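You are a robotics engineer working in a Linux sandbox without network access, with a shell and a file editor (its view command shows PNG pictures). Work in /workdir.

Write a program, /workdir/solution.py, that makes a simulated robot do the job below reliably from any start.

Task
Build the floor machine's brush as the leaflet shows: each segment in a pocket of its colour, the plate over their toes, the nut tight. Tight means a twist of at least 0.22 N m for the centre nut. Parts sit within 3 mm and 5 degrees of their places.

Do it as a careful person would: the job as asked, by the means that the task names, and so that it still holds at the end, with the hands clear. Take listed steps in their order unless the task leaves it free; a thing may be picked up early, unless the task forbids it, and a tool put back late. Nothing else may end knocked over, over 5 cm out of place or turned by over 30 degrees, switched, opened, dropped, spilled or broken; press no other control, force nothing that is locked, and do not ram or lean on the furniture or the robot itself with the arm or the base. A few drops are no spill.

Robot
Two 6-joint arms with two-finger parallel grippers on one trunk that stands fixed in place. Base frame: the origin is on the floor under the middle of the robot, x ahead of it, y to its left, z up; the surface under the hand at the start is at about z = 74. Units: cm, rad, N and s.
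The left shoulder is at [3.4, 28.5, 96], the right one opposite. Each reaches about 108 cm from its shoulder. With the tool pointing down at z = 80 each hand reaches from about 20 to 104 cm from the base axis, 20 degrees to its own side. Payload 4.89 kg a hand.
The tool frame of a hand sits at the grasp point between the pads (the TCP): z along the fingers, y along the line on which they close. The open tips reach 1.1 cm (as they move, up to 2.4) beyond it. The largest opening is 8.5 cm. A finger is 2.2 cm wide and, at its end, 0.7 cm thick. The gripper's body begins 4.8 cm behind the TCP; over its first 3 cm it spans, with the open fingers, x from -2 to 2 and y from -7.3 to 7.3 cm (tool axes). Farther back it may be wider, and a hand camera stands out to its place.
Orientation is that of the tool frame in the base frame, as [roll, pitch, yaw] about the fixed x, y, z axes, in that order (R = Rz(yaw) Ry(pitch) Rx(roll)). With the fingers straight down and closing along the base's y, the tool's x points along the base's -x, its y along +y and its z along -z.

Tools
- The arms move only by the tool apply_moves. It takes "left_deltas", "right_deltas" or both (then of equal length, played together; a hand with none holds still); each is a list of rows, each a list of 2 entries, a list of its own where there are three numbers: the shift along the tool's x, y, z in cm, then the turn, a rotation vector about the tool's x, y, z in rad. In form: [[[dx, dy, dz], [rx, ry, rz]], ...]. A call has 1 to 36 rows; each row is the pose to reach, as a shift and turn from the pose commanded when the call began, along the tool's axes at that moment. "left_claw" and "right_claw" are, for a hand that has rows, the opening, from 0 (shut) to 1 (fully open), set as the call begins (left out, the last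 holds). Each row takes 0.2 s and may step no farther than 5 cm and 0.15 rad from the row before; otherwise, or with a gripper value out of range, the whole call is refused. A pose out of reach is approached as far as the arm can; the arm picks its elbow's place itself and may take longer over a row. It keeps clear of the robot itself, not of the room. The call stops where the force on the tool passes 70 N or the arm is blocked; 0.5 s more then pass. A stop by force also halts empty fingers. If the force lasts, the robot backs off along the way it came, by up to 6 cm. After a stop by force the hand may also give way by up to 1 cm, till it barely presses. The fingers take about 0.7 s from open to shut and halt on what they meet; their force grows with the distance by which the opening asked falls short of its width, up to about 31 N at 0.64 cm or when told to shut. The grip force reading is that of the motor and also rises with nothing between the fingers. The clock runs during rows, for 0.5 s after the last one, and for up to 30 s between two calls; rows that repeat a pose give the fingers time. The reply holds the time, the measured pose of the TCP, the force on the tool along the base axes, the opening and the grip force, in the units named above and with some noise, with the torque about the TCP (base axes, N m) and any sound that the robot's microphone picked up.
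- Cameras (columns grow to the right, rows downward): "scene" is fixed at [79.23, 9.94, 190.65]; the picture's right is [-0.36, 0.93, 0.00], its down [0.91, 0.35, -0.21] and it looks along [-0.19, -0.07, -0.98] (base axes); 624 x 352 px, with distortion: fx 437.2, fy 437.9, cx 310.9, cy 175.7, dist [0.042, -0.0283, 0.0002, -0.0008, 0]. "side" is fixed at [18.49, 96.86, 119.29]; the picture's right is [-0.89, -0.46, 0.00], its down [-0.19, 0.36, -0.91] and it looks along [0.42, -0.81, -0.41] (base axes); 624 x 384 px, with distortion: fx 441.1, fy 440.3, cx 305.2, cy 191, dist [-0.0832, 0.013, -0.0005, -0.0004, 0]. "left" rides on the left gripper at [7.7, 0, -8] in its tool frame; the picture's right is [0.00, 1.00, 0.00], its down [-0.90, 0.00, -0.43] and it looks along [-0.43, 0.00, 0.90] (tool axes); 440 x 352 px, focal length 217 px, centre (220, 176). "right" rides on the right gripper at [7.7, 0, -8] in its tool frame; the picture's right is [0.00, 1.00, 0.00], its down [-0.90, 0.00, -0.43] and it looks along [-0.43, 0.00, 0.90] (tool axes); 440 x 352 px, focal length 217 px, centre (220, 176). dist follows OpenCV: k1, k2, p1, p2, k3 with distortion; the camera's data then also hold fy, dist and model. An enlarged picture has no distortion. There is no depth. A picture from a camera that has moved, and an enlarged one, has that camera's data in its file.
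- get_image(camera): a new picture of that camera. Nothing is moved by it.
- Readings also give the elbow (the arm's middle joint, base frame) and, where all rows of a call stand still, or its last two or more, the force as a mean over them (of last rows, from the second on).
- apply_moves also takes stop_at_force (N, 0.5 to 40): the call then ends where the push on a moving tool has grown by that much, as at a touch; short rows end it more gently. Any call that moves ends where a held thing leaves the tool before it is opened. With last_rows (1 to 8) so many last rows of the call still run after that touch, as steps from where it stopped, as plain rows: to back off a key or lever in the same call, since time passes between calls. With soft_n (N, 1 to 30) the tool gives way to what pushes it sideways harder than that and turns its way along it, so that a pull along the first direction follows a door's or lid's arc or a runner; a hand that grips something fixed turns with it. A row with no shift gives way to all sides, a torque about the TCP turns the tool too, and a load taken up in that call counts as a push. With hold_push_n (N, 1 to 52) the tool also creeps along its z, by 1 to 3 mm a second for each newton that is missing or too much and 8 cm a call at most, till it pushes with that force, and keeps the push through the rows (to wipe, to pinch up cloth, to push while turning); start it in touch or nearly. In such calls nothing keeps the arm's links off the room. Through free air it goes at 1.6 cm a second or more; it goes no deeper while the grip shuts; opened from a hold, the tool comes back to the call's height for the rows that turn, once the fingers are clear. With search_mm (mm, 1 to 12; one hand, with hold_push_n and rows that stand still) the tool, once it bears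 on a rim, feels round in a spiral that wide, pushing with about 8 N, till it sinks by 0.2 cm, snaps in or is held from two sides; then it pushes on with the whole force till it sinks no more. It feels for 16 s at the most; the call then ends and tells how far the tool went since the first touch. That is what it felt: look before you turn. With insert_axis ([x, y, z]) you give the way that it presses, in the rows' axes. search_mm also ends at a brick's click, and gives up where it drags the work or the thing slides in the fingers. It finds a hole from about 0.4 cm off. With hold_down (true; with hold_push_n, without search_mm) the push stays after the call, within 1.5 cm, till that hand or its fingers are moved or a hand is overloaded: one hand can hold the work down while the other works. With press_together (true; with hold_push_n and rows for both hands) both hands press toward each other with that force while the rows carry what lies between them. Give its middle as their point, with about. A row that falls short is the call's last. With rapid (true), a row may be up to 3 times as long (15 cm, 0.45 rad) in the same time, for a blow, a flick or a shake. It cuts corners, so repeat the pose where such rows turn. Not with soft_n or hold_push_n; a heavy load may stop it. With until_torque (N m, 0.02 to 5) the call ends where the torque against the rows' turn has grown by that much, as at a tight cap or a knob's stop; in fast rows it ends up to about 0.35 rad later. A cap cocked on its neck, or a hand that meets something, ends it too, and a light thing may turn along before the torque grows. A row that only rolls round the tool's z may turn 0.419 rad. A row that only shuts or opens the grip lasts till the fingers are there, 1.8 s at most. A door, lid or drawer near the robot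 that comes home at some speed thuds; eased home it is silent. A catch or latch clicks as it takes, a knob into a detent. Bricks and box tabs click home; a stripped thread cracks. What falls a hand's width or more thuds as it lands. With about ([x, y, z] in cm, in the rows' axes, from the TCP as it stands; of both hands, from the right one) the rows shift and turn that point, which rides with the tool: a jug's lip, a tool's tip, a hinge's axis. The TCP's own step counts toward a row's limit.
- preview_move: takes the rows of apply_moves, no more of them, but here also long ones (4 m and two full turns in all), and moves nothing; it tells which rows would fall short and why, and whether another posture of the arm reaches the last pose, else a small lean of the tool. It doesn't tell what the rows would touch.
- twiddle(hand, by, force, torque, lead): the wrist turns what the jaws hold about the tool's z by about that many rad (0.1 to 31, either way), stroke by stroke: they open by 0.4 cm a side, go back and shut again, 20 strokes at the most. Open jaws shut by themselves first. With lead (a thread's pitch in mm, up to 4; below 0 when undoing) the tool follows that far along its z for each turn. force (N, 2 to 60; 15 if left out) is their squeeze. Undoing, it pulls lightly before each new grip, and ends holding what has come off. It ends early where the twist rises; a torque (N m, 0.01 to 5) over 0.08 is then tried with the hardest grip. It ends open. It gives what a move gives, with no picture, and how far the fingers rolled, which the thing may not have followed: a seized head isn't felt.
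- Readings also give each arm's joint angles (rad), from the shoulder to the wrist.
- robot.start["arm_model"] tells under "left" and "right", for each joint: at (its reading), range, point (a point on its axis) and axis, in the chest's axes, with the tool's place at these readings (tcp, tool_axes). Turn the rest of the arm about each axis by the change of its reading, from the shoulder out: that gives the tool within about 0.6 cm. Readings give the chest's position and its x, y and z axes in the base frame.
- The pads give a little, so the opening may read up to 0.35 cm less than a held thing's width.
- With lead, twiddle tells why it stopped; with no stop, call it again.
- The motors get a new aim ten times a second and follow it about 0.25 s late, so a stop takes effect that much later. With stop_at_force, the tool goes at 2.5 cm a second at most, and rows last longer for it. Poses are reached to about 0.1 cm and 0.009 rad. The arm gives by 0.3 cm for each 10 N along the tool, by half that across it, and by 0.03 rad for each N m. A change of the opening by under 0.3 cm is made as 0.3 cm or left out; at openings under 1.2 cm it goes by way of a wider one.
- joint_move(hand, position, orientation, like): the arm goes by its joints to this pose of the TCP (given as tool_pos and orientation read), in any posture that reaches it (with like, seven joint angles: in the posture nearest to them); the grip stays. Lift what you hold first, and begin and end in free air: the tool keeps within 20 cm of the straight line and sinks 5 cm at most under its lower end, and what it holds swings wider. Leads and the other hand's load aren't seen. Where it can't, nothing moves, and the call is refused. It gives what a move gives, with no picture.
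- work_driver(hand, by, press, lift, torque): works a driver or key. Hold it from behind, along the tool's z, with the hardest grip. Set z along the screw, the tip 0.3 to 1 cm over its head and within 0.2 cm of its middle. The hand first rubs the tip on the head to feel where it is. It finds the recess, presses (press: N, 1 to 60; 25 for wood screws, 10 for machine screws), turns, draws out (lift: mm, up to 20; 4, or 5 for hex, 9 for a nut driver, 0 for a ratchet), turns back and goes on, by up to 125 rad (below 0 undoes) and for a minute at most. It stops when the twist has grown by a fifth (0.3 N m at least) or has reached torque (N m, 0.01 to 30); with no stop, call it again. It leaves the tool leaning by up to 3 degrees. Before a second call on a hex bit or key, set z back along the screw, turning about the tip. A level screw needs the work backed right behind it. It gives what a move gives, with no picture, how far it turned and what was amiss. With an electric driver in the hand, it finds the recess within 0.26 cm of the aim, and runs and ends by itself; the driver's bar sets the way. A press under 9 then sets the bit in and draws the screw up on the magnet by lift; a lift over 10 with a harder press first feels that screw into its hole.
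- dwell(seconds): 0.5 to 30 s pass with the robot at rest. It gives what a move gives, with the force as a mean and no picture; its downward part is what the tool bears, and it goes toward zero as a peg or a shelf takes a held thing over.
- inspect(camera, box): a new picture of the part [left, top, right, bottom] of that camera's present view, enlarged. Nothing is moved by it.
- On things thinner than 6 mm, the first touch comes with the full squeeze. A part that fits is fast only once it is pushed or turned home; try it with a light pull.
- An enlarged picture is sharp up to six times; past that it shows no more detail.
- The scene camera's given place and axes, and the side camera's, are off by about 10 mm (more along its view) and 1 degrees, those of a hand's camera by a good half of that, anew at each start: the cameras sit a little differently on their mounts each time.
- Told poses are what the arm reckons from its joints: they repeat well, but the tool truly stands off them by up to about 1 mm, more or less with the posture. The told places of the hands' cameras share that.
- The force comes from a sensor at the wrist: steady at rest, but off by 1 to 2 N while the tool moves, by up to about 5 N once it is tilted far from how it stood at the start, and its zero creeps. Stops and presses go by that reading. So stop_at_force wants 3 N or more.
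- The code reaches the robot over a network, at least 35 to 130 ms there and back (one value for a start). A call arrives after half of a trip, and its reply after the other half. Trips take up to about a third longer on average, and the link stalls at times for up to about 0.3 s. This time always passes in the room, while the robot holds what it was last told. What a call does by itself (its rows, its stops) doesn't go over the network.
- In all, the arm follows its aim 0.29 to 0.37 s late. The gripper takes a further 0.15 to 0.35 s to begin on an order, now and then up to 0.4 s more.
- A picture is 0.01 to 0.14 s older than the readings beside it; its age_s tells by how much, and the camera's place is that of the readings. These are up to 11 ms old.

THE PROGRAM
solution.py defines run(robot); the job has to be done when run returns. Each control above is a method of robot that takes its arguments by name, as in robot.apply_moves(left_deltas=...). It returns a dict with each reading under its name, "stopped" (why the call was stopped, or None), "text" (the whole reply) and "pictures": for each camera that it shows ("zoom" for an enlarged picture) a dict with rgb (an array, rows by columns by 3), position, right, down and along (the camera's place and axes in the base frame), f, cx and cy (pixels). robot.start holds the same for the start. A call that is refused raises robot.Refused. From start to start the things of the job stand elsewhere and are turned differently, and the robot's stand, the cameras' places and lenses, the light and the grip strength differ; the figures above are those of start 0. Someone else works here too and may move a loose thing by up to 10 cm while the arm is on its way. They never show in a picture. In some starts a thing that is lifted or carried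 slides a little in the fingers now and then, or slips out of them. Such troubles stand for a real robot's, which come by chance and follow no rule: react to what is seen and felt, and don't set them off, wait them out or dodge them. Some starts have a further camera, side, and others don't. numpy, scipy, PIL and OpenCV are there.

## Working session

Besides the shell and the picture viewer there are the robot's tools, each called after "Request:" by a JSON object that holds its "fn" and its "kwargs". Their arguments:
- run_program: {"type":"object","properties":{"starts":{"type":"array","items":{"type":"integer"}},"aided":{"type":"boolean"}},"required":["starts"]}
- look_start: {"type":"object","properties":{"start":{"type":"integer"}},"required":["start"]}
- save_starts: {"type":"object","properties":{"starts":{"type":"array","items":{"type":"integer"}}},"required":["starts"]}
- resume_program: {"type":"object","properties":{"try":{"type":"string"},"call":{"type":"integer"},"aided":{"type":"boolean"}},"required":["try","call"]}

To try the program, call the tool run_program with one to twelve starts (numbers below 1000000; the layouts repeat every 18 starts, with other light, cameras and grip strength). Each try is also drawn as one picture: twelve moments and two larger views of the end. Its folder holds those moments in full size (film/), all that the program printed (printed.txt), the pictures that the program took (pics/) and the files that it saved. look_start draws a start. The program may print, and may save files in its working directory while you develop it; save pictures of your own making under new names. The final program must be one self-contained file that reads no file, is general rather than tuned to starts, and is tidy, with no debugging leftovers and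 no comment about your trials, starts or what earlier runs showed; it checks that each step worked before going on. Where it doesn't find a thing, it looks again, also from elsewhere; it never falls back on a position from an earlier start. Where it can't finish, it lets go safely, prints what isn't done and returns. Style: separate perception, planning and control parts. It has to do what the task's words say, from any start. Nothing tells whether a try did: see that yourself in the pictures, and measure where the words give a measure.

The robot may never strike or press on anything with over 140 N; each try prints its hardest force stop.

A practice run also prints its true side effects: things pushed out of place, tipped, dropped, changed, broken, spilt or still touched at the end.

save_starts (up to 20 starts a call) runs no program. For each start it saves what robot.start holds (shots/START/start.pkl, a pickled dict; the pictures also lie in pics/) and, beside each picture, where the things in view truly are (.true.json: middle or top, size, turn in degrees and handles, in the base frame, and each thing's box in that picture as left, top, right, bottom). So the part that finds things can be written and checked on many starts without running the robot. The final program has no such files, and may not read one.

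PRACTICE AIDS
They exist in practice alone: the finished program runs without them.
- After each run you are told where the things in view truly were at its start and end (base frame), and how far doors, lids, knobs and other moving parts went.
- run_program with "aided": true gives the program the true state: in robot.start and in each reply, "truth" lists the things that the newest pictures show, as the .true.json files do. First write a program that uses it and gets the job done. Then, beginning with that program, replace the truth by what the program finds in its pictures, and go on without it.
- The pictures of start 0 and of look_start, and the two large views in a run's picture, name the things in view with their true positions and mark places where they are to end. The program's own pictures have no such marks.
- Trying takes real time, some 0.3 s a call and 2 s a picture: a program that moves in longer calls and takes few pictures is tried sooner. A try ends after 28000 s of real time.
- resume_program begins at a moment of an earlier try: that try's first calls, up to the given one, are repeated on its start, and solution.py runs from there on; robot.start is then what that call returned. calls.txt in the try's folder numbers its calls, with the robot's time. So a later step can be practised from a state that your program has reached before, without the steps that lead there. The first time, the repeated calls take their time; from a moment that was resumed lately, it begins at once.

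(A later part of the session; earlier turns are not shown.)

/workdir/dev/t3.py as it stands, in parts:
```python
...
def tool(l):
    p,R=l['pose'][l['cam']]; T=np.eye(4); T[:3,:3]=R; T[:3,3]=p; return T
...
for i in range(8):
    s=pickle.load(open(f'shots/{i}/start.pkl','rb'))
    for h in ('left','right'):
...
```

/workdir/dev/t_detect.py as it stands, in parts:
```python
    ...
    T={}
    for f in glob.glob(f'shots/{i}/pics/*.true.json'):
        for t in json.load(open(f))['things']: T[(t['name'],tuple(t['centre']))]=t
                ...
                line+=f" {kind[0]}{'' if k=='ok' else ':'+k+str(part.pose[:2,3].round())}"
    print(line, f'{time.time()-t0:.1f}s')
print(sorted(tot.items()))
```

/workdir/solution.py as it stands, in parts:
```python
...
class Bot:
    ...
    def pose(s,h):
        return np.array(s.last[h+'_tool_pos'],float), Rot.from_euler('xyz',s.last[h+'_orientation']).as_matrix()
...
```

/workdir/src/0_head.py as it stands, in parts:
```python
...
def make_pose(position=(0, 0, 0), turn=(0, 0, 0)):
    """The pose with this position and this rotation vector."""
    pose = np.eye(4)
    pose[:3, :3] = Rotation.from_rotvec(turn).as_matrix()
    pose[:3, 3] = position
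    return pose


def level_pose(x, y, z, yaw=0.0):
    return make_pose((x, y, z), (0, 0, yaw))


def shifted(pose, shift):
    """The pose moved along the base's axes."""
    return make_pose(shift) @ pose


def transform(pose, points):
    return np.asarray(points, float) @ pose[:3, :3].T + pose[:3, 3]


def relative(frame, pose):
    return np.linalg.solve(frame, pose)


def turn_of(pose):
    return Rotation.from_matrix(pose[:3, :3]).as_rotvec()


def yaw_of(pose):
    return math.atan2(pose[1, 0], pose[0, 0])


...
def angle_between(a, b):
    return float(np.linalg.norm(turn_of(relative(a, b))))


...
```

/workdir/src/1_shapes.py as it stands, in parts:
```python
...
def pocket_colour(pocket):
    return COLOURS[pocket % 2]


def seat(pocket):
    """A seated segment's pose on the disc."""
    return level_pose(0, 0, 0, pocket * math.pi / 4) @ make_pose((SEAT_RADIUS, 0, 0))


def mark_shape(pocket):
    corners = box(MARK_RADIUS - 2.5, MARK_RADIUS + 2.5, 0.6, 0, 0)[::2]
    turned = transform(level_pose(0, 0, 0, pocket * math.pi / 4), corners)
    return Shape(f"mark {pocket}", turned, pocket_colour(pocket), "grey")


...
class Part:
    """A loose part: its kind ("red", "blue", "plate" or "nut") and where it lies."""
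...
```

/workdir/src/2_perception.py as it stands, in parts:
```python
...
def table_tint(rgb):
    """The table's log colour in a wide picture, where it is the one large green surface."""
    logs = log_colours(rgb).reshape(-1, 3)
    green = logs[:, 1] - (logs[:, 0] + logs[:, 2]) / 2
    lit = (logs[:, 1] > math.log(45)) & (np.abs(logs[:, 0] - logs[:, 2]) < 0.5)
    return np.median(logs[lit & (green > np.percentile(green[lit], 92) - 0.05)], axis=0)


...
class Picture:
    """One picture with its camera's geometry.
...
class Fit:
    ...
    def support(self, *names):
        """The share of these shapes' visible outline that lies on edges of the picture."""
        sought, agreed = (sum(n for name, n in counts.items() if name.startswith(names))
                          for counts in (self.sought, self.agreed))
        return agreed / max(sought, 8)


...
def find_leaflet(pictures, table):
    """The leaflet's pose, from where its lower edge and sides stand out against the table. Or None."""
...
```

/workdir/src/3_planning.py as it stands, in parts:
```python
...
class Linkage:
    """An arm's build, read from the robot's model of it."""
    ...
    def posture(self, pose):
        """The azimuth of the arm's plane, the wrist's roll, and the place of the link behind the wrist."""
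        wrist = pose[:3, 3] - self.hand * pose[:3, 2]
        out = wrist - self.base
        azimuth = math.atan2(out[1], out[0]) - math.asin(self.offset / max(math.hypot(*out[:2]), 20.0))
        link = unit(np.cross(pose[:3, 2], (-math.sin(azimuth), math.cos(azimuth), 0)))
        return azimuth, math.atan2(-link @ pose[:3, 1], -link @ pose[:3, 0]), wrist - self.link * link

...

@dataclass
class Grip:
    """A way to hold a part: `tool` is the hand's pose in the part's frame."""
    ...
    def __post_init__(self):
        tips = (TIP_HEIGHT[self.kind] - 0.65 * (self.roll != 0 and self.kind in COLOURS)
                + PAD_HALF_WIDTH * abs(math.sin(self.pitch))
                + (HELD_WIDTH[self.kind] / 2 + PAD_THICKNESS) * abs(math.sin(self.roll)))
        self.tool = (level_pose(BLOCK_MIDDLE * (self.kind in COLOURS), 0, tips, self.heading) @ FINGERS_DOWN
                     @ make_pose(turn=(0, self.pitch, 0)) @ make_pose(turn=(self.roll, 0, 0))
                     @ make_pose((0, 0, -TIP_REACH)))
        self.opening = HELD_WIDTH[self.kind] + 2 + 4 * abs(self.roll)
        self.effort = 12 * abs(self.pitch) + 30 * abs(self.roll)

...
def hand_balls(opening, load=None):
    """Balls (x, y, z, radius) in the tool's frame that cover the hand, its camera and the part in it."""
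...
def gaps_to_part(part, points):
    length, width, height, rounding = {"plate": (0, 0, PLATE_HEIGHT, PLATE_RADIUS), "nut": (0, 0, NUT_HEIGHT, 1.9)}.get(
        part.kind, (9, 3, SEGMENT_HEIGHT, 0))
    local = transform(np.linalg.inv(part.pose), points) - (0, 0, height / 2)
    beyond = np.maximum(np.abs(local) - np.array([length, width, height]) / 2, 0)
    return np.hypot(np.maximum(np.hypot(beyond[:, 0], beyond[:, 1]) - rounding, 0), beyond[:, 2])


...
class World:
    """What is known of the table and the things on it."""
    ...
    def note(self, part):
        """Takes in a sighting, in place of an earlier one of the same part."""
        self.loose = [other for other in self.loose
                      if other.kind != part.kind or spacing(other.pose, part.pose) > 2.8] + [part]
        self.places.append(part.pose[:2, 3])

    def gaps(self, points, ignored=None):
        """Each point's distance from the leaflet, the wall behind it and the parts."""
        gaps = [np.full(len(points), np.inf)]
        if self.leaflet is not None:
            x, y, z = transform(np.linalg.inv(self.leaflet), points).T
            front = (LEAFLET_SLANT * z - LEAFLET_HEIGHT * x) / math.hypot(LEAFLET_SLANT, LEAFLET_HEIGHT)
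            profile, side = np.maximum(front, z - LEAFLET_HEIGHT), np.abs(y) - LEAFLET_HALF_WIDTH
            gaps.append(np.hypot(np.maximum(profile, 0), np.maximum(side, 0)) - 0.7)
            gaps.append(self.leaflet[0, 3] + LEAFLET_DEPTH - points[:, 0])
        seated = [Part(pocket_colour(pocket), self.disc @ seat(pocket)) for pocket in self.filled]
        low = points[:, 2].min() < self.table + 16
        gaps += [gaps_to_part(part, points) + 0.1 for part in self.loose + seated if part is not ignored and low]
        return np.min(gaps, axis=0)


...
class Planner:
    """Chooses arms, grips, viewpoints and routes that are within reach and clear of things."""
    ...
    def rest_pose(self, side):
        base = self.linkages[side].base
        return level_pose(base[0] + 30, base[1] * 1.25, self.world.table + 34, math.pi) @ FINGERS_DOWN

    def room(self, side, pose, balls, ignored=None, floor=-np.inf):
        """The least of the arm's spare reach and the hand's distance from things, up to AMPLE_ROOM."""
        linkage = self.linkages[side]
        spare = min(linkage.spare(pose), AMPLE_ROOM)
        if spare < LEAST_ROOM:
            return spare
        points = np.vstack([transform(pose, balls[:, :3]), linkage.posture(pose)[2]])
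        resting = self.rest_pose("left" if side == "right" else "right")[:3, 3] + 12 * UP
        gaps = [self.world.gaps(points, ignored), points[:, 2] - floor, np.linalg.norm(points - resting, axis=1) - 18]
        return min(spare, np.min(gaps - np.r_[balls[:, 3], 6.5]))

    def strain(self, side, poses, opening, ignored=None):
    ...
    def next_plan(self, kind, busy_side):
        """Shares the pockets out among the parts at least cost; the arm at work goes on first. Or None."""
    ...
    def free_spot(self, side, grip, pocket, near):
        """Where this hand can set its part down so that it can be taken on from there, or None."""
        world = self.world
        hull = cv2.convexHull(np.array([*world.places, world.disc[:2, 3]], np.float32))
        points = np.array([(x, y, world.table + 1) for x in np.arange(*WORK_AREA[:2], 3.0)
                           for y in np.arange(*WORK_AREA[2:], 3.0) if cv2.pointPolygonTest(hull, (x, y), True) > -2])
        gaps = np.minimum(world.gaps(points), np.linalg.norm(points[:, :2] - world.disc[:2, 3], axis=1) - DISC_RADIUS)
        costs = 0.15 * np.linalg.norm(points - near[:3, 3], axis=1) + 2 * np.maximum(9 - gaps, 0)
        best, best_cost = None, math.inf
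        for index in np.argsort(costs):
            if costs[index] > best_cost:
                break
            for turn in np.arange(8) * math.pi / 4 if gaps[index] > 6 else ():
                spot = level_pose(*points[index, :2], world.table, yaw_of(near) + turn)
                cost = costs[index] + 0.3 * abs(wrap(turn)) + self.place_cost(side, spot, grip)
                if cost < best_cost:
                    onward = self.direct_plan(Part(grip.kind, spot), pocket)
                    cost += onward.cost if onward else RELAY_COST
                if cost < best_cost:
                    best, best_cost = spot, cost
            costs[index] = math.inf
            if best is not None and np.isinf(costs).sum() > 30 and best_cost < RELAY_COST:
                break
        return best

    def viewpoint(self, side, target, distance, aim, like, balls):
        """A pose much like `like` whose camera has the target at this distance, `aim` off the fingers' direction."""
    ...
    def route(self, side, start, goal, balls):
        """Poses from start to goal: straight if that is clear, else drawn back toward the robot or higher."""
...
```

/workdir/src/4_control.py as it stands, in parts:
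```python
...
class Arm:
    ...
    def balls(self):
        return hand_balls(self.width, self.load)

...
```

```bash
    def view(self, arm, target, distance, aim, like=None):
        like = arm.pose if like is None else like
        self.go(arm, self.planner.viewpoint(arm.side, np.asarray(target, float), distance, aim, like, arm.balls))

    # ---- Finding out where things are ----

    def get_bearings(self):
        """Finds the disc and the leaflet, calibrates both hand cameras on the disc, and lists the parts."""
        world, pictures = self.world, []
        for x, y, lean in ((42, 28, 0.0), (50, 33, 0.35), (42, 16, 0.15), (58, 24, 0.2)):
            for arm, sign in zip(self.arms.values(), (1, -1)):
                lookout = level_pose(x, sign * y, world.table + 38, math.pi) @ FINGERS_DOWN @ make_pose(turn=(0, -lean, 0))
                self.go(arm, lookout, FULL_OPENING)
                pictures.append((arm, arm.look()))
            if len(pictures) >= 4 and self.spot_disc_and_leaflet([picture for _, picture in pictures]):
                break
        else:
            raise Unfinished("the disc and the leaflet were not both found")
        faces = [self.calibrate(self.engage(side)) for side in ("right", "left")]
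        world.disc[2, 3] = np.mean(faces)
        world.table = world.disc[2, 3] - DISC_THICKNESS
        for arm, picture in pictures:
            picture.pose = picture.told @ arm.mount
        world.leaflet[2, 3] = world.table
        world.leaflet = fit_outline([picture for _, picture in pictures], [LEAFLET_BOARD], world.leaflet,
                                    (2, 2, 0, 0, 0, 0.1), 2.0).pose
        for _, picture in reversed(pictures):
            self.note_parts(picture, HELD_WIDTH)

    def spot_disc_and_leaflet(self, pictures):
        world = self.world
        world.leaflet = find_leaflet(pictures, world.table)
        guesses = [(picture, find_disc(picture, world.table + DISC_THICKNESS)) for picture in pictures]
        fits = [fit_outline([picture], disc_shapes(), guess, (2, 2, 0, 0, 0, 0.2), 1.5)
                for picture, guess in guesses if guess is not None]
        best = max(fits, key=lambda fit: sum(fit.agreed.values()), default=None)
        world.disc = best.pose if best and best.support("mark") > 0.4 else None
        return world.disc is not None and world.leaflet is not None

    def calibrate(self, arm):
        """Finds how the hand's camera truly sits, from several views of the disc; returns the disc's height."""
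        views = ((-1.5, 0.0, (0, 5)), (-0.7, 0.45, (-4, 0)), (0.0, 0.0, (0, -7)), (0.0, 0.1, (0, 7)),
                 (0.7, -0.3, (-3, 0)), (1.5, 0.1, (0, -5)))
        for _ in range(3):
            pictures, discs = [], []
            for turn, pitch, aside in views:
                natural = self.planner.linkages[arm.side].posture(self.world.disc @ FINGERS_DOWN)[0] + math.pi
                like = level_pose(0, 0, 0, natural + turn) @ FINGERS_DOWN @ make_pose(turn=(0, pitch, 0))
                self.view(arm, self.world.disc[:3, 3] + (*aside, 0), 26, 0.25, like)
                picture = arm.look()
                disc = self.rough_disc(picture)
                if disc is not None:
                    self.world.disc = disc
                    pictures.append(picture)
                    discs.append(disc)
            if len(pictures) >= 4:
                mount, disc, misfit = calibrate_camera(pictures, discs)
                if misfit < 0.6:
                    arm.mount, self.world.disc = mount, disc
                    return disc[2, 3]
        raise Unfinished(f"the {arm.side} hand's camera could not be calibrated")

    def rough_disc(self, picture):
        """The disc as found in a wide picture, with its pockets numbered as before. Or None."""
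        known = self.world.disc
        disc = find_disc(picture, known[2, 3])
        if disc is None:
            return None
        return level_pose(*disc[:3, 3], yaw_of(known) + wrap(yaw_of(disc) - yaw_of(known), math.pi / 2))

    def note_parts(self, picture, kinds, area=WORK_AREA):
        """Adds the loose parts that a picture shows to the world, and returns them."""
        world = self.world
        hidden = [([LEAFLET_BOARD], world.leaflet), (disc_shapes(world.filled), world.disc)]
        parts = [part for kind in kinds for part in find_parts(picture, kind, world.table, area, hidden)
                 if spacing(part.pose, world.disc) > DISC_RADIUS]
        for part in parts:
            world.note(part)
        return parts

    def search(self, kind, near=None):
        """Looks around a place, then all over the table, till one more part of this kind turns up."""
        world = self.world
        known = len(world.loose_of(kind))
        places = [] if near is None else [near[:2, 3]]
        places += [world.disc[:2, 3] + (x, side * y) for side in ((1, -1) if self.busy_side == "left" else (-1, 1))
                   for x, y in ((-8, 22), (-5, 45), (18, 45), (18, 25))]
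        for x, y in places:
            arm = self.engage(self.busy_side if abs(y) < 12 else "left" if y > 0 else "right")
            try:
                self.view(arm, (x, y, world.table), 32, 0.25, self.planner.rest_pose(arm.side))
            except Setback:
                continue
            self.note_parts(arm.look(), [kind])
            if len(world.loose_of(kind)) > known:
                return

    def measure_disc(self, arm, picture, signs):
        """Fits the disc to a close picture; returns whether the shapes named bear the fit out."""
        world = self.world
        hand = screens(finger_shapes(arm.width), picture.tool, world.disc)
        if arm.load is not None:
            hand += screens(shapes_of(arm.load.kind), picture.tool @ arm.load.pose, world.disc)
        fit = fit_outline([picture], disc_shapes(world.filled) + hand, world.disc, (1, 1, 0, 0, 0, 0.1), 0.7)
        if fit.support(*signs) < 0.6:
            return False
        world.disc = fit.pose
        return True

    def find_disc_again(self, arm):
        """Looks for the disc from higher up."""
        self.view(arm, self.world.disc[:3, 3], 38, 0.1)
        picture = arm.look()
        disc = self.rough_disc(picture)
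        if disc is not None:
            self.world.disc = fit_outline([picture], disc_shapes(self.world.filled), disc, (2, 2, 0, 0, 0, 0.2), 1.5).pose

    # ---- Handling parts ----

    def install(self, kind):
        """Takes one part of this kind to its place, trying anew after each setback."""
        for _ in range(TRIES_PER_PART):
            if not self.world.loose_of(kind):
                self.search(kind)
            plan = self.planner.next_plan(kind, self.busy_side)
            if plan is None:
                raise Unfinished(f"no {kind} part was found within reach")
            try:
                arm = self.engage(plan.side)
                plan = self.pick_up(arm, plan)
                if plan.relay:
                    self.set_down(arm, plan)
                    continue
                {"plate": self.fit_plate, "nut": self.fit_nut}.get(kind, self.fit_segment)(arm, plan)
                return
            except Setback as setback:
                print(f"{kind}: {setback}")
                self.recover(self.arms[plan.side], plan, setback)
        raise Unfinished(f"a {kind} part would not go to its place")

    def recover(self, arm, plan, setback):
        """Frees the hand, and finds the part again if it was lost."""
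        try:
            if arm.load is not None and not isinstance(setback, Slipped):
                self.set_down(arm, plan)
                return
        except Slipped:
            pass
        lost = arm.load is not None
        arm.load = None
        where = arm.pose
        self.rise(arm)
        if lost:
            self.search(plan.part.kind, where)

    def sight_part(self, arm, plan):
        """Hovers over the part till it shows where expected; returns the plan for it as seen there."""
        for _ in range(4):
            part = plan.part
            self.go(arm, part.pose @ plan.grip.tool @ make_pose((0, 0, -LIFT)), plan.grip.opening)
            self.world.loose.remove(part)
            seen = self.note_parts(arm.look(), [part.kind], around(part.pose, 10))
            seen = min(seen, key=lambda other: spacing(other.pose, part.pose), default=None)
            if seen is None or spacing(seen.pose, part.pose) > 4:
                self.search(part.kind, part.pose) if seen is None else None
                raise Setback("it is not where it was")
            if not part.is_segment:
                seen.pose = level_pose(*seen.pose[:3, 3], yaw_of(part.pose))
            plan = replace(plan, part=seen)
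            if spacing(seen.pose, part.pose) < 1.2 and angle_between(seen.pose, part.pose) < 0.2:
                if self.planner.pick_cost(arm.side, seen, plan.grip) < math.inf:
                    return plan
            plan = self.planner.plan(seen, plan.pocket)
            if plan is None or plan.side != arm.side:
                break
        raise Setback("it lies otherwise than it seemed")

    def pick_up(self, arm, plan):
        plan = self.sight_part(arm, plan)
        part, goal = plan.part, plan.part.pose @ plan.grip.tool
        hover = goal @ make_pose((0, 0, -LIFT))
        arm.shift_to(goal @ make_pose((0, 0, -6)))
        touched = arm.feel_to(goal, 6, 0.35)
        if not touched:
            arm.set_fingers(0)
        if touched or abs(arm.width - HELD_WIDTH[part.kind]) > 0.45:
            arm.set_fingers(plan.grip.opening)
            arm.shift_to(hover)
            raise Setback("the fingers met something" if touched else "the fingers missed it")
        self.world.loose.remove(part)
        if plan.relay:
            plan = replace(plan, grip=replace(plan.grip, roll=0.0))
            arm.load = Part(part.kind, np.linalg.inv(plan.grip.tool))
        else:
            arm.load = Part(part.kind, np.linalg.inv(plan.grip.tool))
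            picture = arm.look(CLOSE_UP if part.is_segment else [165, 176, 275, 264])
            guess = shifted(picture.tool @ arm.load.pose, (0, 0, 0))
            guess[2, 3] = self.world.table
            fit = fit_held(picture, part.kind, guess, (1, 0.2, 0, 0, 0, 0) if part.is_segment else (1, 1, 0, 0, 0, 0))
            arm.load.pose = relative(picture.tool, fit.pose)
            if fit.support("block", "toe", "hole", "ring") < 0.7:
                arm.release()
                arm.shift_to(hover)
                self.world.note(part)
                raise Setback("it does not lie in the fingers as planned")
        arm.shift_to(hover)
        return plan

    def set_down(self, arm, plan):
        """Sets the held part down on a free spot of the table."""
        self.rise(arm)
        spot = self.planner.free_spot(arm.side, plan.grip, plan.pocket, plan.part.pose)
        if spot is None:
            raise Unfinished("there is no free spot to set a part down")
        goal = spot @ plan.grip.tool
        self.go(arm, shifted(goal, LIFT * UP))
        arm.shift_to(shifted(goal, 2.5 * UP))
        arm.feel_to(shifted(goal, -0.9 * UP), 4, 0.15)
        arm.release()
        arm.shift_to(arm.pose @ make_pose((0, 0, -LIFT)))
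        self.world.note(Part(plan.part.kind, spot))

    def check_hold(self, arm, picture):
        """Makes sure that the part has not slid in the fingers."""
        expected = picture.tool @ arm.load.pose
        fit = fit_held(picture, arm.load.kind, expected, (0.5, 0.5, 0, 0, 0, 0))
        if fit.support("block", "toe", "hole", "ring") < 0.6 or spacing(fit.pose, expected) > 0.12:
            raise Setback("it slid in the fingers")

    def lower_onto(self, arm, place, clear, force):
        """Lines the held part up `clear` above its place and lowers it till it meets this force.

        Returns how far above its place it then is.
        """
        goal = place @ np.linalg.inv(arm.load.pose)
        self.go(arm, shifted(goal, max(self.world.table + LIFT - place[2, 3], clear + 3) * UP))
        arm.shift_to(shifted(goal, (clear + 1.5) * UP))
        arm.shift_to(shifted(goal, clear * UP), 0.8)
        arm.feel_to(shifted(goal, -0.7 * UP), force, 0.15)
        return arm.pose[2, 3] - goal[2, 3]

    def press_home(self, arm, place, clear, slack):
        """Lowers the held part into its place, feeling for it if need be; returns whether it got there."""
        depth = (place @ np.linalg.inv(arm.load.pose))[2, 3]
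        if self.lower_onto(arm, place, clear, 7) > slack:
            arm.feel_for_hole(9, 3)
            if arm.pose[2, 3] - depth > slack:
                arm.feel_to(shifted(arm.pose, (depth - 0.7 - arm.pose[2, 3]) * UP), 5, 0.15)
        return arm.pose[2, 3] - depth <= slack

    def fit_segment(self, arm, plan):
        world, pocket = self.world, plan.pocket
        for _ in range(3):
            mark = transform(world.disc, mark_shape(pocket).corners.mean(axis=0))
            self.view(arm, mark, 18.5, 0.05, world.disc @ seat(pocket) @ plan.grip.tool)
            picture = arm.look(CLOSE_UP)
            self.check_hold(arm, picture)
            if not self.measure_disc(arm, picture, [f"mark {pocket}"]):
                self.find_disc_again(arm)
                continue
            if self.press_home(arm, world.disc @ seat(pocket) @ make_pose((0.02, 0, 0)), 1.3, 0.3):
                arm.release()
                world.filled.add(pocket)
                self.rise(arm)
                return
            self.rise(arm)
        raise Setback("it would not go into its pocket")

    def fit_on_stud(self, arm, height, clear, slack):
        """Puts the held plate or nut over the stud, down to this height above the disc's face."""
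        world = self.world
        for _ in range(3):
            like = level_pose(0, 0, 0, yaw_of(arm.pose)) @ FINGERS_DOWN
            self.view(arm, world.disc[:3, 3], 27, 0.03 if arm.load.kind == "plate" else 0.2, like)
            self.check_hold(arm, arm.look([165, 176, 275, 264]))
            if not self.measure_disc(arm, arm.look(), ["rim"]):
                self.find_disc_again(arm)
                continue
            heading = yaw_of(arm.pose @ arm.load.pose)
            if self.press_home(arm, level_pose(*world.disc[:2, 3], world.disc[2, 3] + height, heading), clear, slack):
                return
            self.rise(arm)
        raise Setback("it would not go over the stud")

    def fit_plate(self, arm, plan):
        self.fit_on_stud(arm, HUB_HEIGHT, STUD_HEIGHT - HUB_HEIGHT + 0.5, 0.25)
        arm.release()
        self.done.add("plate")
        self.rise(arm)

    def fit_nut(self, arm, plan):
        self.fit_on_stud(arm, STUD_HEIGHT - 0.6, 1.1, 0.3)
        home = self.world.disc[2, 3] + HUB_HEIGHT + PLATE_HEIGHT + np.linalg.inv(arm.load.pose)[2, 3]
        rolled = 0.0
        for _ in range(8):
            turned, stopped = arm.twist(20, TIGHT_TORQUE)
            rolled += turned
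            if "torque" in stopped and arm.pose[2, 3] < home + 0.3:
                self.done.add("nut")
                return
        raise Unfinished("the nut did not come tight")

    def finish(self):
        """Sets down what is still held and draws both hands clear."""
        for arm in self.arms.values():
            self.rest(arm)


def run(robot):
    job = Job(robot)
    try:
        job.build()
    except (Unfinished, Setback, robot.Refused) as trouble:
        print(f"Stopped: {trouble}")
    job.finish()
    missing = job.left_to_do()
    print("Not done: " + "; ".join(missing) if missing else "The brush is built.")
EOF
cat > dev/load.py <<'EOF'
import pickle,sys,time,json,glob
SRC=''.join(open(f).read() for f in sorted(glob.glob('/workdir/src/[0-9]_*.py')))
exec(compile(SRC,'all','exec'))
np.set_printoptions(precision=3, suppress=True, linewidth=170)
def show(T): return np.r_[T[:3,3],turn_of(T)]
EOF
cat > dev/t_kin.py <<'EOF'
exec(open('/workdir/dev/load.py').read())
s=pickle.load(open('shots/0/start.pkl','rb'))
chest=np.eye(4); chest[:3,3]=s['chest position']
for h in ('left','right'):
    L=Linkage(s['arm_model'][h],chest); print(vars(L))
    T=make_pose(s[h+'_tool_pos'],Rotation.from_euler('xyz',s[h+'_orientation']).as_rotvec()); print(L.posture(T),L.spare(T),s[h+'_joint angles'])
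L=Linkage(s['arm_model']['left'],chest)
for l in pickle.load(open('runs/003_start0/log.pkl','rb'))[:26:2]:
    p,R=l['pose']['left']; T=np.eye(4); T[:3,:3]=R; T[:3,3]=p; q=l['joints']['left']
    print(np.array(L.posture(T)[:2]),q[0],q[6],L.spare(T))
    G=level_pose(70,20,90,0.3)@FINGERS_DOWN; P=L.glide(T,G); assert np.allclose(P[-1],G,atol=1e-6); assert np.allclose(L.glide(G,T)[-1],T,atol=1e-3)
    print('   ',len(P),max(angle_between(a,b) for a,b in zip([T]+P,P)),min(L.spare(p) for p in P))
EOF
python dev/t_kin.py
```

```text
{'base': array([ 6.  , 42.  , 95.98]), 'length': np.float64(81.69317928024685), 'link': np.float64(10.003042), 'hand': np.float64(24.199787000000004), 'offset': np.float64(-13.40868), 'roll_limit': 3.05433}
(-0.19258830738795135, 0.1929956868565069, array([ 42.812,  21.16 , 129.491])) 33.856011757721916 [0.192, 0.047, 0.0, 1.756, 1.801, 1.571, 0.192]
{'base': array([  6.  , -42.  ,  95.98]), 'length': np.float64(81.70391117849671), 'link': np.float64(10.002398999999999), 'hand': np.float64(24.203640000000004), 'offset': np.float64(13.391014000000002), 'roll_limit': 3.05433}
(0.04673073633992342, -0.04632339376746681, array([ 43.149, -26.857, 123.473])) 31.75350818784767 [0.047, 0.038, 0.0, 1.925, 1.963, 1.571, 0.047]
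[-0.366  0.36 ] 0.367 0.361 31.85025862130918
    24 0.1187282261804116 3.6525872881838897
[-0.25   1.441] 0.25 1.442 18.87514869966843
    34 0.11907705558383817 3.6525872881838897
[-0.256  2.502] 0.255 2.501 6.145331333576353
    42 0.12057590137451413 3.6525872881838897
[-0.436  0.73 ] 0.436 0.728 27.41448516050237
    25 0.1254073762937098 3.6525872881838897
[-0.469 -0.704] 0.469 -0.703 27.717995670513314
    15 0.11149003675251856 3.6525872881838897
[-0.299 -1.904] 0.298 -1.904 13.328120377886691
    5 0.12780134006462554 3.6525872881838897
[-0.406 -0.082] 0.405 -0.082 11.594861182294771
    22 0.10839719913490142 3.6525872881838897
[-0.507  0.478] 0.508 0.48 22.303187401490064
    25 0.11436101263131704 3.6525872881838897
[-0.507  0.478] 0.508 0.48 22.303187401490064
    25 0.11436101263131704 3.6525872881838897
[-0.507  0.478] 0.508 0.48 22.303187401490064
    25 0.11436101263131704 3.6525872881838897
[0.016 1.01 ] -0.016 1.011 24.048897285272158
    30 0.12893948024463353 3.6525872881838897
[0.069 0.085] -0.07 0.084 35.15317419921939
    27 0.112365456752925 3.6525872881838897
[ 0.367 -0.342] -0.367 -0.342 32.07363690196142
    26 0.11033180998398619 3.6525872881838897
```

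```bash
cd /workdir && cat > dev/t_plan.py <<'EOF'
exec(open('/workdir/dev/load.py').read())
import os
if not os.path.exists('dev/layouts.pkl'):
    out={}
    for i in range(18):
        s=pickle.load(open(f'shots/{i}/start.pkl','rb')); T={}
        for f in glob.glob(f'shots/{i}/pics/*.true.json'):
            for t in json.load(open(f))['things']: T[(t['name'],tuple(t['centre']))]=t
        pics=[Picture(s['pictures'][c],table_tint(s['pictures'][c]['rgb']),np.eye(4)) for c in ('left','right')]
        out[i]=(list(T.values()),find_leaflet(pics,74),s['arm_model'])
    pickle.dump(out,open('dev/layouts.pkl','wb'))
LAY=pickle.load(open('dev/layouts.pkl','rb'))
rng=np.random.default_rng(int(sys.argv[1]) if len(sys.argv)>1 else 0)
chest=make_pose((0,0,96))
for i,(T,leaf,model) in LAY.items():
    t0=time.time(); w=World(leaflet=leaf)
    segs=[t for t in T if 'segment' in t['name']]
    for sd in (1,-1):
        own=[t for t in segs if (t['centre'][1]>[d for d in T if 'disc' in d['name']][0]['centre'][1])==(sd>0)]
        for t,c in zip(own,rng.permutation(['red','red','blue','blue'])): w.note(Part(str(c),level_pose(*t['centre'][:2],74,math.radians(t['yaw']))))
    for t in T:
        if 'disc' in t['name']: w.disc=level_pose(*t['centre'][:2],75.4,math.radians(t['yaw']))
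        for k in ('plate','nut'):
            if k in t['name']: w.note(Part(k,level_pose(*t['centre'][:2],74)))
    P=Planner(w,{h:Linkage(model[h],chest) for h in ('left','right')}); pose={h:P.rest_pose(h) for h in ('left','right')}
    rows=0; line=''; busy='left'
    def go(h,g,balls):
        global rows
        rows+=len(P.route(h,pose[h],g,balls)); pose[h]=g
    try:
      for h in ('right','left'):
        for turn,pitch,aside in ((-1.5, 0.0, (0, 5)), (-0.7, 0.45, (-4, 0)), (0.0, 0.0, (0, -7)), (0.0, 0.1, (0, 7)),(0.7, -0.3, (-3, 0)), (1.5, 0.1, (0, -5))):
            like=level_pose(0,0,0,P.linkages[h].posture(w.disc@FINGERS_DOWN)[0]+math.pi+turn)@FINGERS_DOWN@make_pose(turn=(0,pitch,0))
            v=P.viewpoint(h,w.disc[:3,3]+(*aside,0),26,0.25,like,hand_balls(8.5)); go(h,v,hand_balls(8.5))
            if angle_between(v,like)>0.05: line+=f'~{angle_between(v,like):.1f}'
        if h=='right': go(h,P.rest_pose(h),hand_balls(8.5))
      for kind in ['red']*4+['blue']*4+['plate','nut']:
        for _ in range(3):
            p=P.next_plan(kind,busy); h=p.side
            if h!=busy: go(busy,P.rest_pose(busy),hand_balls(5))
            busy=h; g=p.grip
            go(h,p.part.pose@g.tool@make_pose((0,0,-LIFT)),hand_balls(5)); w.loose.remove(p.part)
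            line+=f" {kind[0]}{h[0].upper()}{p.cost:.0f}"+(f"[{g.pitch},{g.roll}]" if g.effort else '')
            g=replace(g,roll=0.0); balls=hand_balls(3,Part(kind,np.linalg.inv(g.tool)))
            if p.relay:
                spot=P.free_spot(h,g,p.pocket,p.part.pose); line+=f"->{spot[:2,3]}"
                go(h,shifted(spot@g.tool,LIFT*UP),balls); w.note(Part(kind,spot)); continue
            if kind in COLOURS:
                like=w.disc@seat(p.pocket)@g.tool
                v=P.viewpoint(h,transform(w.disc,mark_shape(p.pocket).corners.mean(0)),18.5,0.05,like,balls); go(h,v,balls)
                go(h,shifted(like,6.6*UP),balls); w.filled.add(p.pocket)
            else:
                like=level_pose(0,0,0,yaw_of(pose[h]))@FINGERS_DOWN
                v=P.viewpoint(h,w.disc[:3,3],27,0.03 if kind=='plate' else 0.2,like,balls); go(h,v,balls)
                go(h,level_pose(*w.disc[:2,3],85.5,yaw_of(v))@FINGERS_DOWN,balls)
            if angle_between(v,like)>0.05: line+=f'~{angle_between(v,like):.1f}'
            break
    except Exception as e: line+=f' !!! {e!r}'
    print(i,leaf[:2,3].round(),line,'rows',rows,f'{time.time()-t0:.1f}s')
EOF
python dev/t_plan.py
cat > dev/spy.py <<'EOF'


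# ---------------------------------------------------------------- development tracer
import pickle as _pickle, time as _time, traceback as _traceback
np.set_printoptions(precision=2, suppress=True, linewidth=200)
_LOG, _TRACE, _STATE = [], [], {"n": 0, "t": 0, "truth": None, "pic": 0}
def _show(T): return np.r_[T[:3, 3], turn_of(T)]
def _say(*a):
    _TRACE.append(f"[{_STATE['n']} {_STATE['t']:.0f}s] " + " ".join(str(x) for x in a))
def _near(word, pose):
    ts = [t for t in _STATE["truth"] or () if word in t["name"]]
    t = min(ts, key=lambda t: np.hypot(*(pose[:2, 3] - t["centre"][:2])), default=None)
    return t and (t["centre"], t["yaw"], t["tilt"])
def _word(kind): return "segment" if kind in COLOURS else kind
def _pp(T): return f"({T[0,3]:.2f},{T[1,3]:.2f},{T[2,3]:.2f},{math.degrees(yaw_of(T)):.1f})"
class _Spy:
    def __init__(self, robot): self._r = robot; self.start = robot.start; self.Refused = robot.Refused
    def __getattr__(self, name):
        def call(**k):
            rep = getattr(self._r, name)(**k)
            _STATE["n"] += 1; _STATE["t"] = rep.get("time", _STATE["t"])
            if rep.get("pictures"): _STATE["truth"] = rep.get("truth")
            _LOG.append((name, k, {a: b for a, b in rep.items() if a != "pictures"},
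                         {c: {a: (b if a != "rgb" else cv2.imencode(".png", b)[1]) for a, b in p.items()} for c, p in (rep.get("pictures") or {}).items()}))
            side = k.get("hand") or ("left" if "left_deltas" in k else "right")
            if name in ("apply_moves", "twiddle") and (rep["stopped"] or len(k) > 2):
                _say("  ", name, {a: b for a, b in k.items() if "deltas" not in a and a != "insert_axis"}, rep[side + "_tool_pos"], "w", rep[side + "_width"], "F", rep[side + "_wrist_force"], (rep["stopped"] or "")[:150], rep.get("fingers rolled", ""))
            extra = [l for l in rep["text"].split("\n") if "sound" in l.lower() or "heard" in l.lower()]
            if extra: _say("   SOUND", extra)
            return rep
        return call
def _wrap(owner, name, after=None, before=None):
    inner = getattr(owner, name) if not isinstance(owner, dict) else owner[name]
    def outer(*a, **k):
        if before: before(*a, **k)
        result = inner(*a, **k)
        if after: after(result, *a, **k)
        return result
    owner.__setitem__(name, outer) if isinstance(owner, dict) else setattr(owner, name, outer)
_wrap(globals(), "calibrate_camera", lambda r, *a: _say("calib", np.round(_show(r[0]), 3).tolist(), _pp(r[1]), round(r[2], 2), _near("disc", r[1])))
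_wrap(globals(), "fit_held", lambda r, pic, kind, guess, *a: _say("held", (100 * _show(relative(guess, r.pose))).round().astype(int), round(r.support("block", "toe", "hole", "ring"), 2), _pp(r.pose), _near(_word(kind), r.pose)))
_wrap(Job, "get_bearings", lambda r, job: _say("world", _pp(job.world.leaflet), [(p.kind, _pp(p.pose)) for p in job.world.loose]))
_wrap(Job, "note_parts", lambda r, job, *a: _say("seen", [(p.kind, _pp(p.pose), _near(_word(p.kind), p.pose)) for p in r]) if len(a) > 2 or len(a[1]) == 1 else None)
_wrap(Job, "measure_disc", lambda r, job, *a: _say("disc", r, _pp(job.world.disc), _near("disc", job.world.disc)))
_wrap(Job, "pick_up", before=lambda job, arm, p: _say("PICK", p.part.kind, _pp(p.part.pose), p.side, "pocket", p.pocket, "relay" * p.relay, round(p.grip.heading, 2), p.grip.pitch, p.grip.roll, round(p.cost, 1)))
_wrap(Job, "lower_onto", lambda r, *a: _say("lowered", round(r, 2)))
_wrap(Job, "press_home", lambda r, job, arm, place, *a: _say("home", r, np.round(relative(place, arm.pose @ arm.load.pose)[:3, 3], 2)))
_wrap(Job, "recover", before=lambda job, arm, p, s: _say("SETBACK", s))
_run = run
def run(robot):
    t0 = _time.time(); jobs = []
    _wrap(Job, "build", before=jobs.append)
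    try:
        _run(_Spy(robot))
    except Exception:
        print(_traceback.format_exc()[-900:])
    open("trace.txt", "w").write("\n".join(_TRACE) + "\n")
    _pickle.dump({"log": _LOG, "arms": {s: (a.mount, a.tint) for s, a in jobs[0].arms.items()} if jobs else None}, open("log.pkl", "wb"))
    print(f"calls {_STATE['n']} robot {_STATE['t']:.0f}s real {_time.time() - t0:.0f}s")
EOF
cat > dev/make.sh <<'EOF'
#!/bin/bash
cd /workdir; cat src/[0-9]_*.py > solution.py
if [ "$1" != final ]; then cat dev/spy.py >> solution.py; fi
python -c "import ast;ast.parse(open('solution.py').read())"; wc -l solution.py
EOF
chmod +x dev/make.sh; dev/make.sh
```

```text
0 [77. -2.]  rL1 rL1 rR0 rR1 bR5[0.12,0] bR6[-0.12,0] bL4[-0.12,0] bL5[0.12,0] pL5 nR7~0.4 rows 505 1.4s
1 [ 82. -12.]  rL1 rL1 rR0 rR1 bR5[-0.12,0] bR5[0.12,0] bL4[-0.12,0] bL5[-0.12,0] pL6 nR6~0.4 rows 541 1.2s
2 [93. -5.] ~0.4~0.1~0.8 rL0 rR0 rR107[-0.24,0.12]->[ 98. -36.] rR2[-0.12,0]~0.1 rL106[0.12,-0.12]->[95. 27.] rL1 bL4[0.12,0] bL4[-0.12,0] bR4[0.12,0]~0.4 bR5[-0.12,0] pL5 nR6 rows 579 1.8s
3 [ 84. -11.] ~0.1 rL0 rL1 rR0 rR0 bR5[0.12,0] bR9[-0.36,0] bL5[-0.12,0] bL6[0.12,0] pL5 nR6~0.4 rows 541 1.4s
4 [95.  5.] ~0.4~0.4~0.4 rL0 rL1~0.1 rR1 rR1 bR4[0.12,0] bR5[-0.12,0] bL4[-0.12,0] bL4[0.12,0]~0.2 pL5 nR106[-0.36,0]->[ 92. -27.] nR6 rows 590 6.6s
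5 [97.  3.] ~0.1~0.8~0.2~0.8 rL1~0.2 rL2 rR1 rR1 bR4[-0.12,0] bR5[-0.12,0] bL4[0.12,0] bL5[0.12,0]~0.4 pL5 nR7 rows 539 1.3s
6 [78. -9.] ~0.1 rL0 rL1 rR0 rR1 bR4[-0.12,0] bR4[-0.12,0] bL5 bL5[0.12,0]~0.1 pL6 nR6~0.4 rows 512 1.6s
7 [ 92. -15.] ~1.2~0.1 rL0 rL2 rR0 rR1~0.8 bR4[-0.12,0] bR5[0.12,0] bL5[0.12,0] bL5[-0.12,0] pL5 nR6 rows 487 1.3s
8 [78. 12.]  rL0 rL1 rR1 rR1 bR4[0.12,0] bR5[-0.12,0] bL4[-0.12,0] bL5[0.12,0] pL5 nR6~0.4 rows 540 1.3s
9 [79. -3.]  rL0 rL2 rR0 rR0 bR5[-0.12,0] bR10 bL4[-0.12,0] bL5[-0.12,0] pL6 nR6~0.4 rows 500 1.4s
10 [93.  8.] ~0.4~0.1 rL0 rL0 rR1 rR5[0.36,0] bR4[-0.12,0] bR4[-0.12,0] bL111[0,-0.22]->[80. 42.] bL4[-0.12,0] bL4[-0.12,0] pL8 nR7 rows 519 6.5s
11 [ 81. -11.] ~0.4~0.1~0.1 rL2 rL3 rR1~0.8 rR4 bR4[0.12,0] bR4[-0.12,0] bL4[0.12,0] bL5[-0.12,0] pL6 nR6~0.4 rows 575 1.1s
12 [82.  4.]  rL0 rL0 rR1 rR1 bR4[-0.12,0] bR5[-0.12,0] bL4[-0.12,0] bL5[0.12,0] pL5 nR6 rows 570 1.3s
13 [89. -0.]  rL0 rL1 rR0 rR1 bR4[0.12,0] bR5 bL4[0.12,0]~0.1 bL5[-0.12,0] pL5 nR7 rows 494 1.0s
14 [89.  1.]  rL0 rL1 rR0 rR1 bR5[0.12,0] bR5[-0.12,0] bL4[-0.12,0] bL5[0.12,0] pL5 nR6~0.4 rows 577 1.2s
15 [79.  1.]  rL0 rL1 rR0 rR1 bR4[0.12,0] bR5[0.12,0] bL4[-0.12,0] bL4[0.12,0] pL5 nR7 rows 628 1.0s
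16 [86. -5.] ~0.1 rL1 rL2 rR1 rR2 bR4[0.12,0] bR4[-0.12,0] bL4[-0.12,0] bL4[0.12,0] pL5 nR6~0.4 rows 536 1.0s
17 [88. -7.]  rL1 rL2 rR0 rR1 bR9 bR4[-0.12,0] bL4[-0.12,0] bL5[-0.12,0] pL5 nR7 rows 497 1.3s
1392 solution.py
```

```bash
cd /workdir && python - <<'EOF'
p='src/3_planning.py'; s=open(p).read()
old=s[s.index('    def gaps(self, points, ignored=None):'):s.index('@dataclass\nclass Plan:')]
new='''    def gaps_to_leaflet(self, points):
        """Each point's distance from the leaflet and the wall behind it."""
        if self.leaflet is None:
            return np.full(len(points), np.inf)
        x, y, z = transform(np.linalg.inv(self.leaflet), points).T
        front = (LEAFLET_SLANT * z - LEAFLET_HEIGHT * x) / math.hypot(LEAFLET_SLANT, LEAFLET_HEIGHT)
        profile, side = np.maximum(front, z - LEAFLET_HEIGHT), np.abs(y) - LEAFLET_HALF_WIDTH
        return np.minimum(np.hypot(np.maximum(profile, 0), np.maximum(side, 0)) - 0.7,
                          self.leaflet[0, 3] + LEAFLET_DEPTH - points[:, 0])

    def gaps_to_parts(self, points, ignored=None):
        """Each point's distance from the nearest loose or seated part."""
        parts = self.loose + [Part(pocket_colour(pocket), self.disc @ seat(pocket)) for pocket in self.filled]
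        near = [part for part in parts
                if part is not ignored and np.linalg.norm(points - part.pose[:3, 3], axis=1).min() < 18]
        return np.min([np.full(len(points), np.inf)] + [gaps_to_part(part, points) for part in near], axis=0)


'''
s=s.replace(old,new)
s=s.replace('''        gaps = [self.world.gaps(points, ignored), points[:, 2] - floor, np.linalg.norm(points - resting, axis=1) - 18]
        return min(spare, np.min(gaps - np.r_[balls[:, 3], 6.5]))
''','''        gaps = [self.world.gaps_to_leaflet(points), points[:, 2] - floor, np.linalg.norm(points - resting, axis=1) - 18]
        radii = np.r_[balls[:, 3], 6.5]
        return min(spare, np.min(gaps - radii), 0.5 + 2 * np.min(self.world.gaps_to_parts(points, ignored) - radii))
''')
s=s.replace('''        gaps = np.minimum(world.gaps(points), np.linalg.norm(points[:, :2] - world.disc[:2, 3], axis=1) - DISC_RADIUS)
''','''        gaps = np.min([world.gaps_to_leaflet(points), world.gaps_to_parts(points),
                       np.linalg.norm(points[:, :2] - world.disc[:2, 3], axis=1) - DISC_RADIUS], axis=0)
''')
s=s.replace("self.effort = 12 * abs(self.pitch) + 30 * abs(self.roll)","self.effort = 20 * abs(self.pitch) + 35 * abs(self.roll)")
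open(p,'w').write(s)
EOF
python dev/t_plan.py 1; dev/make.sh
```

```text
0 [77. -2.]  rL0 rL1 rR1 rR2 bR1 bR1 bL1 bL1 pL1 nR3~0.4 rows 613 0.6s
1 [ 82. -12.]  rL0 rL1 rR0 rR1 bR1 bR2 bL1 bL2 pL2 nR2~0.4 rows 530 0.5s
2 [93. -5.] ~0.4~0.1~0.8 rL0 rR0 rR1 rL107[0,-0.12]->[95. 30.] rL2~0.2 bL1 bL1 bR1 bR108[0,0.22]->[ 95. -39.] bR1 pL2 nR3 rows 593 0.9s
3 [ 84. -11.] ~0.1 rL1 rL1 rR0 rR1 bR1 bR4 bL1 bL2~0.3 pL2 nR2~0.4 rows 518 0.6s
4 [95.  5.] ~0.4~0.4~0.4 rL0~0.1 rL1 rR0 rR1 bR2 bR2 bL1 bL1~0.1 pL1 nR109[-0.36,0]->[ 92. -27.] nR3 rows 513 3.4s
5 [97.  3.] ~0.1~0.8~0.2~0.8 rL1~0.2 rL1 rR0 rR1 bR1 bR1 bL1 bL1 pL1 nR3 rows 500 0.5s
6 [78. -9.] ~0.1 rL0 rL1 rR0 rR1 bR1 bR1 bL2 bL2 pL2 nR2~0.4 rows 484 0.5s
7 [ 92. -15.] ~1.2~0.1 rL1 rL2 rR0 rR0~0.8 bR1 bR1 bL1 bL2 pL2 nR2 rows 506 0.5s
8 [78. 12.]  rL1 rL1 rR1 rR1 bR1 bR2 bL1 bL1 pL1 nR3~0.4 rows 467 0.6s
9 [79. -3.]  rL0 rL2 rR0 rR1 bR1 bR6 bL1 bL2 pL2 nR2~0.4 rows 491 0.6s
10 [93.  8.] ~0.4~0.1 rL0 rR0 rR7[-0.24,0] rL110[0,-0.22]->[65. 42.] rL0 bL1 bL1 bR1 bR2 pL4 nR3 rows 493 0.7s
11 [ 81. -11.] ~0.4~0.1~0.1 rL1 rL2 rR0 rR11[-0.24,0] bR1 bR2 bL1 bL1 pL2 nR2~0.4 rows 487 0.6s
12 [82.  4.]  rL0 rL1 rR0 rR1 bR1 bR1 bL1 bL1 pL1 nR3 rows 469 0.6s
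13 [89. -0.]  rL1 rL1 rR0 rR1 bR1 bR1 bL1 bL1 pL2 nR3 rows 525 0.5s
14 [89.  1.]  rL0 rL1 rR0 rR1 bR1 bR2 bL1 bL1 pL2 nR2~0.4 rows 560 0.6s
15 [79.  1.]  rL0 rL1 rR1 rR1 bR1 bR1 bL1 bL1 pL2 nR3 rows 586 0.6s
16 [86. -5.] ~0.1 rL1 rL1 rR0 rR1 bR1 bR1 bL1 bL1 pL1 nR2~0.4 rows 567 0.5s
17 [88. -7.]  rL0 rL1 rR0 rR6 bR1 bR1 bL1 bL2 pL2 nR3 rows 494 0.6s
1397 solution.py
```

Request:
{"fn": "run_program", "kwargs": {"starts": [0], "aided": true}}

```text
start 0: the program ran to its end; ended at 328 s after 164 calls; force stops 0; side effects: none; picture: runs/009_start0/film.png
truly, at the start (base frame, cm): brush disc middle [54.9, 7.7, 76.5], turned 3.0 degrees; brush segment middle [75.4, 47.9, 76.5], turned -81.0 degrees; brush segment middle [70.4, 38.9, 76.5], turned 3.0 degrees; brush segment middle [48.3, -31.0, 76.5], turned 60.0 degrees; brush segment middle [73.7, 29.5, 76.5], turned -105.0 degrees; brush segment middle [50.8, -11.4, 76.5], turned -169.0 degrees; brush segment middle [67.8, -43.0, 76.5], turned 119.0 degrees; brush segment middle [56.6, 30.9, 76.5], turned -31.0 degrees; brush segment middle [76.7, -30.8, 76.5], turned -113.0 degrees; clamp plate middle [58.8, 53.2, 74.8], turned 55.0 degrees; centre nut middle [66.2, -16.7, 74.8], turned -38.0 degrees; brush leaflet middle [86.1, -2.6, 87.3], turned -86.0 degrees
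truly, at the end (base frame, cm): brush disc middle [54.9, 7.7, 76.5], turned 3.0 degrees; brush segment middle [54.5, 16.2, 77.9], turned 93.0 degrees; brush segment middle [70.4, 38.9, 76.5], turned 3.0 degrees; brush segment middle [63.4, 8.2, 77.9], turned 3.0 degrees; brush segment middle [73.7, 29.5, 76.5], turned -105.0 degrees; brush segment middle [46.5, 7.3, 77.9], turned -177.0 degrees; brush segment middle [60.6, 14.0, 77.9], turned 48.0 degrees; brush segment middle [55.4, -0.8, 77.9], turned -87.0 degrees; brush segment middle [61.3, 2.1, 77.9], turned -41.0 degrees; clamp plate middle [58.8, 53.2, 74.8], turned 55.0 degrees; centre nut middle [66.2, -16.7, 74.8], turned -38.0 degrees
blue: it is not where it was
blue: it is not where it was
blue: it is not where it was
blue: it is not where it was
blue: it is not where it was
blue: it is not where it was
blue: it is not where it was
blue: it is not where it was
blue: it is not where it was
Stopped: a blue part would not go to its place
Not done: 2 of the segments are not in their pockets; the plate is not on; the nut is not tight
calls 164 robot 327s real 136s
```

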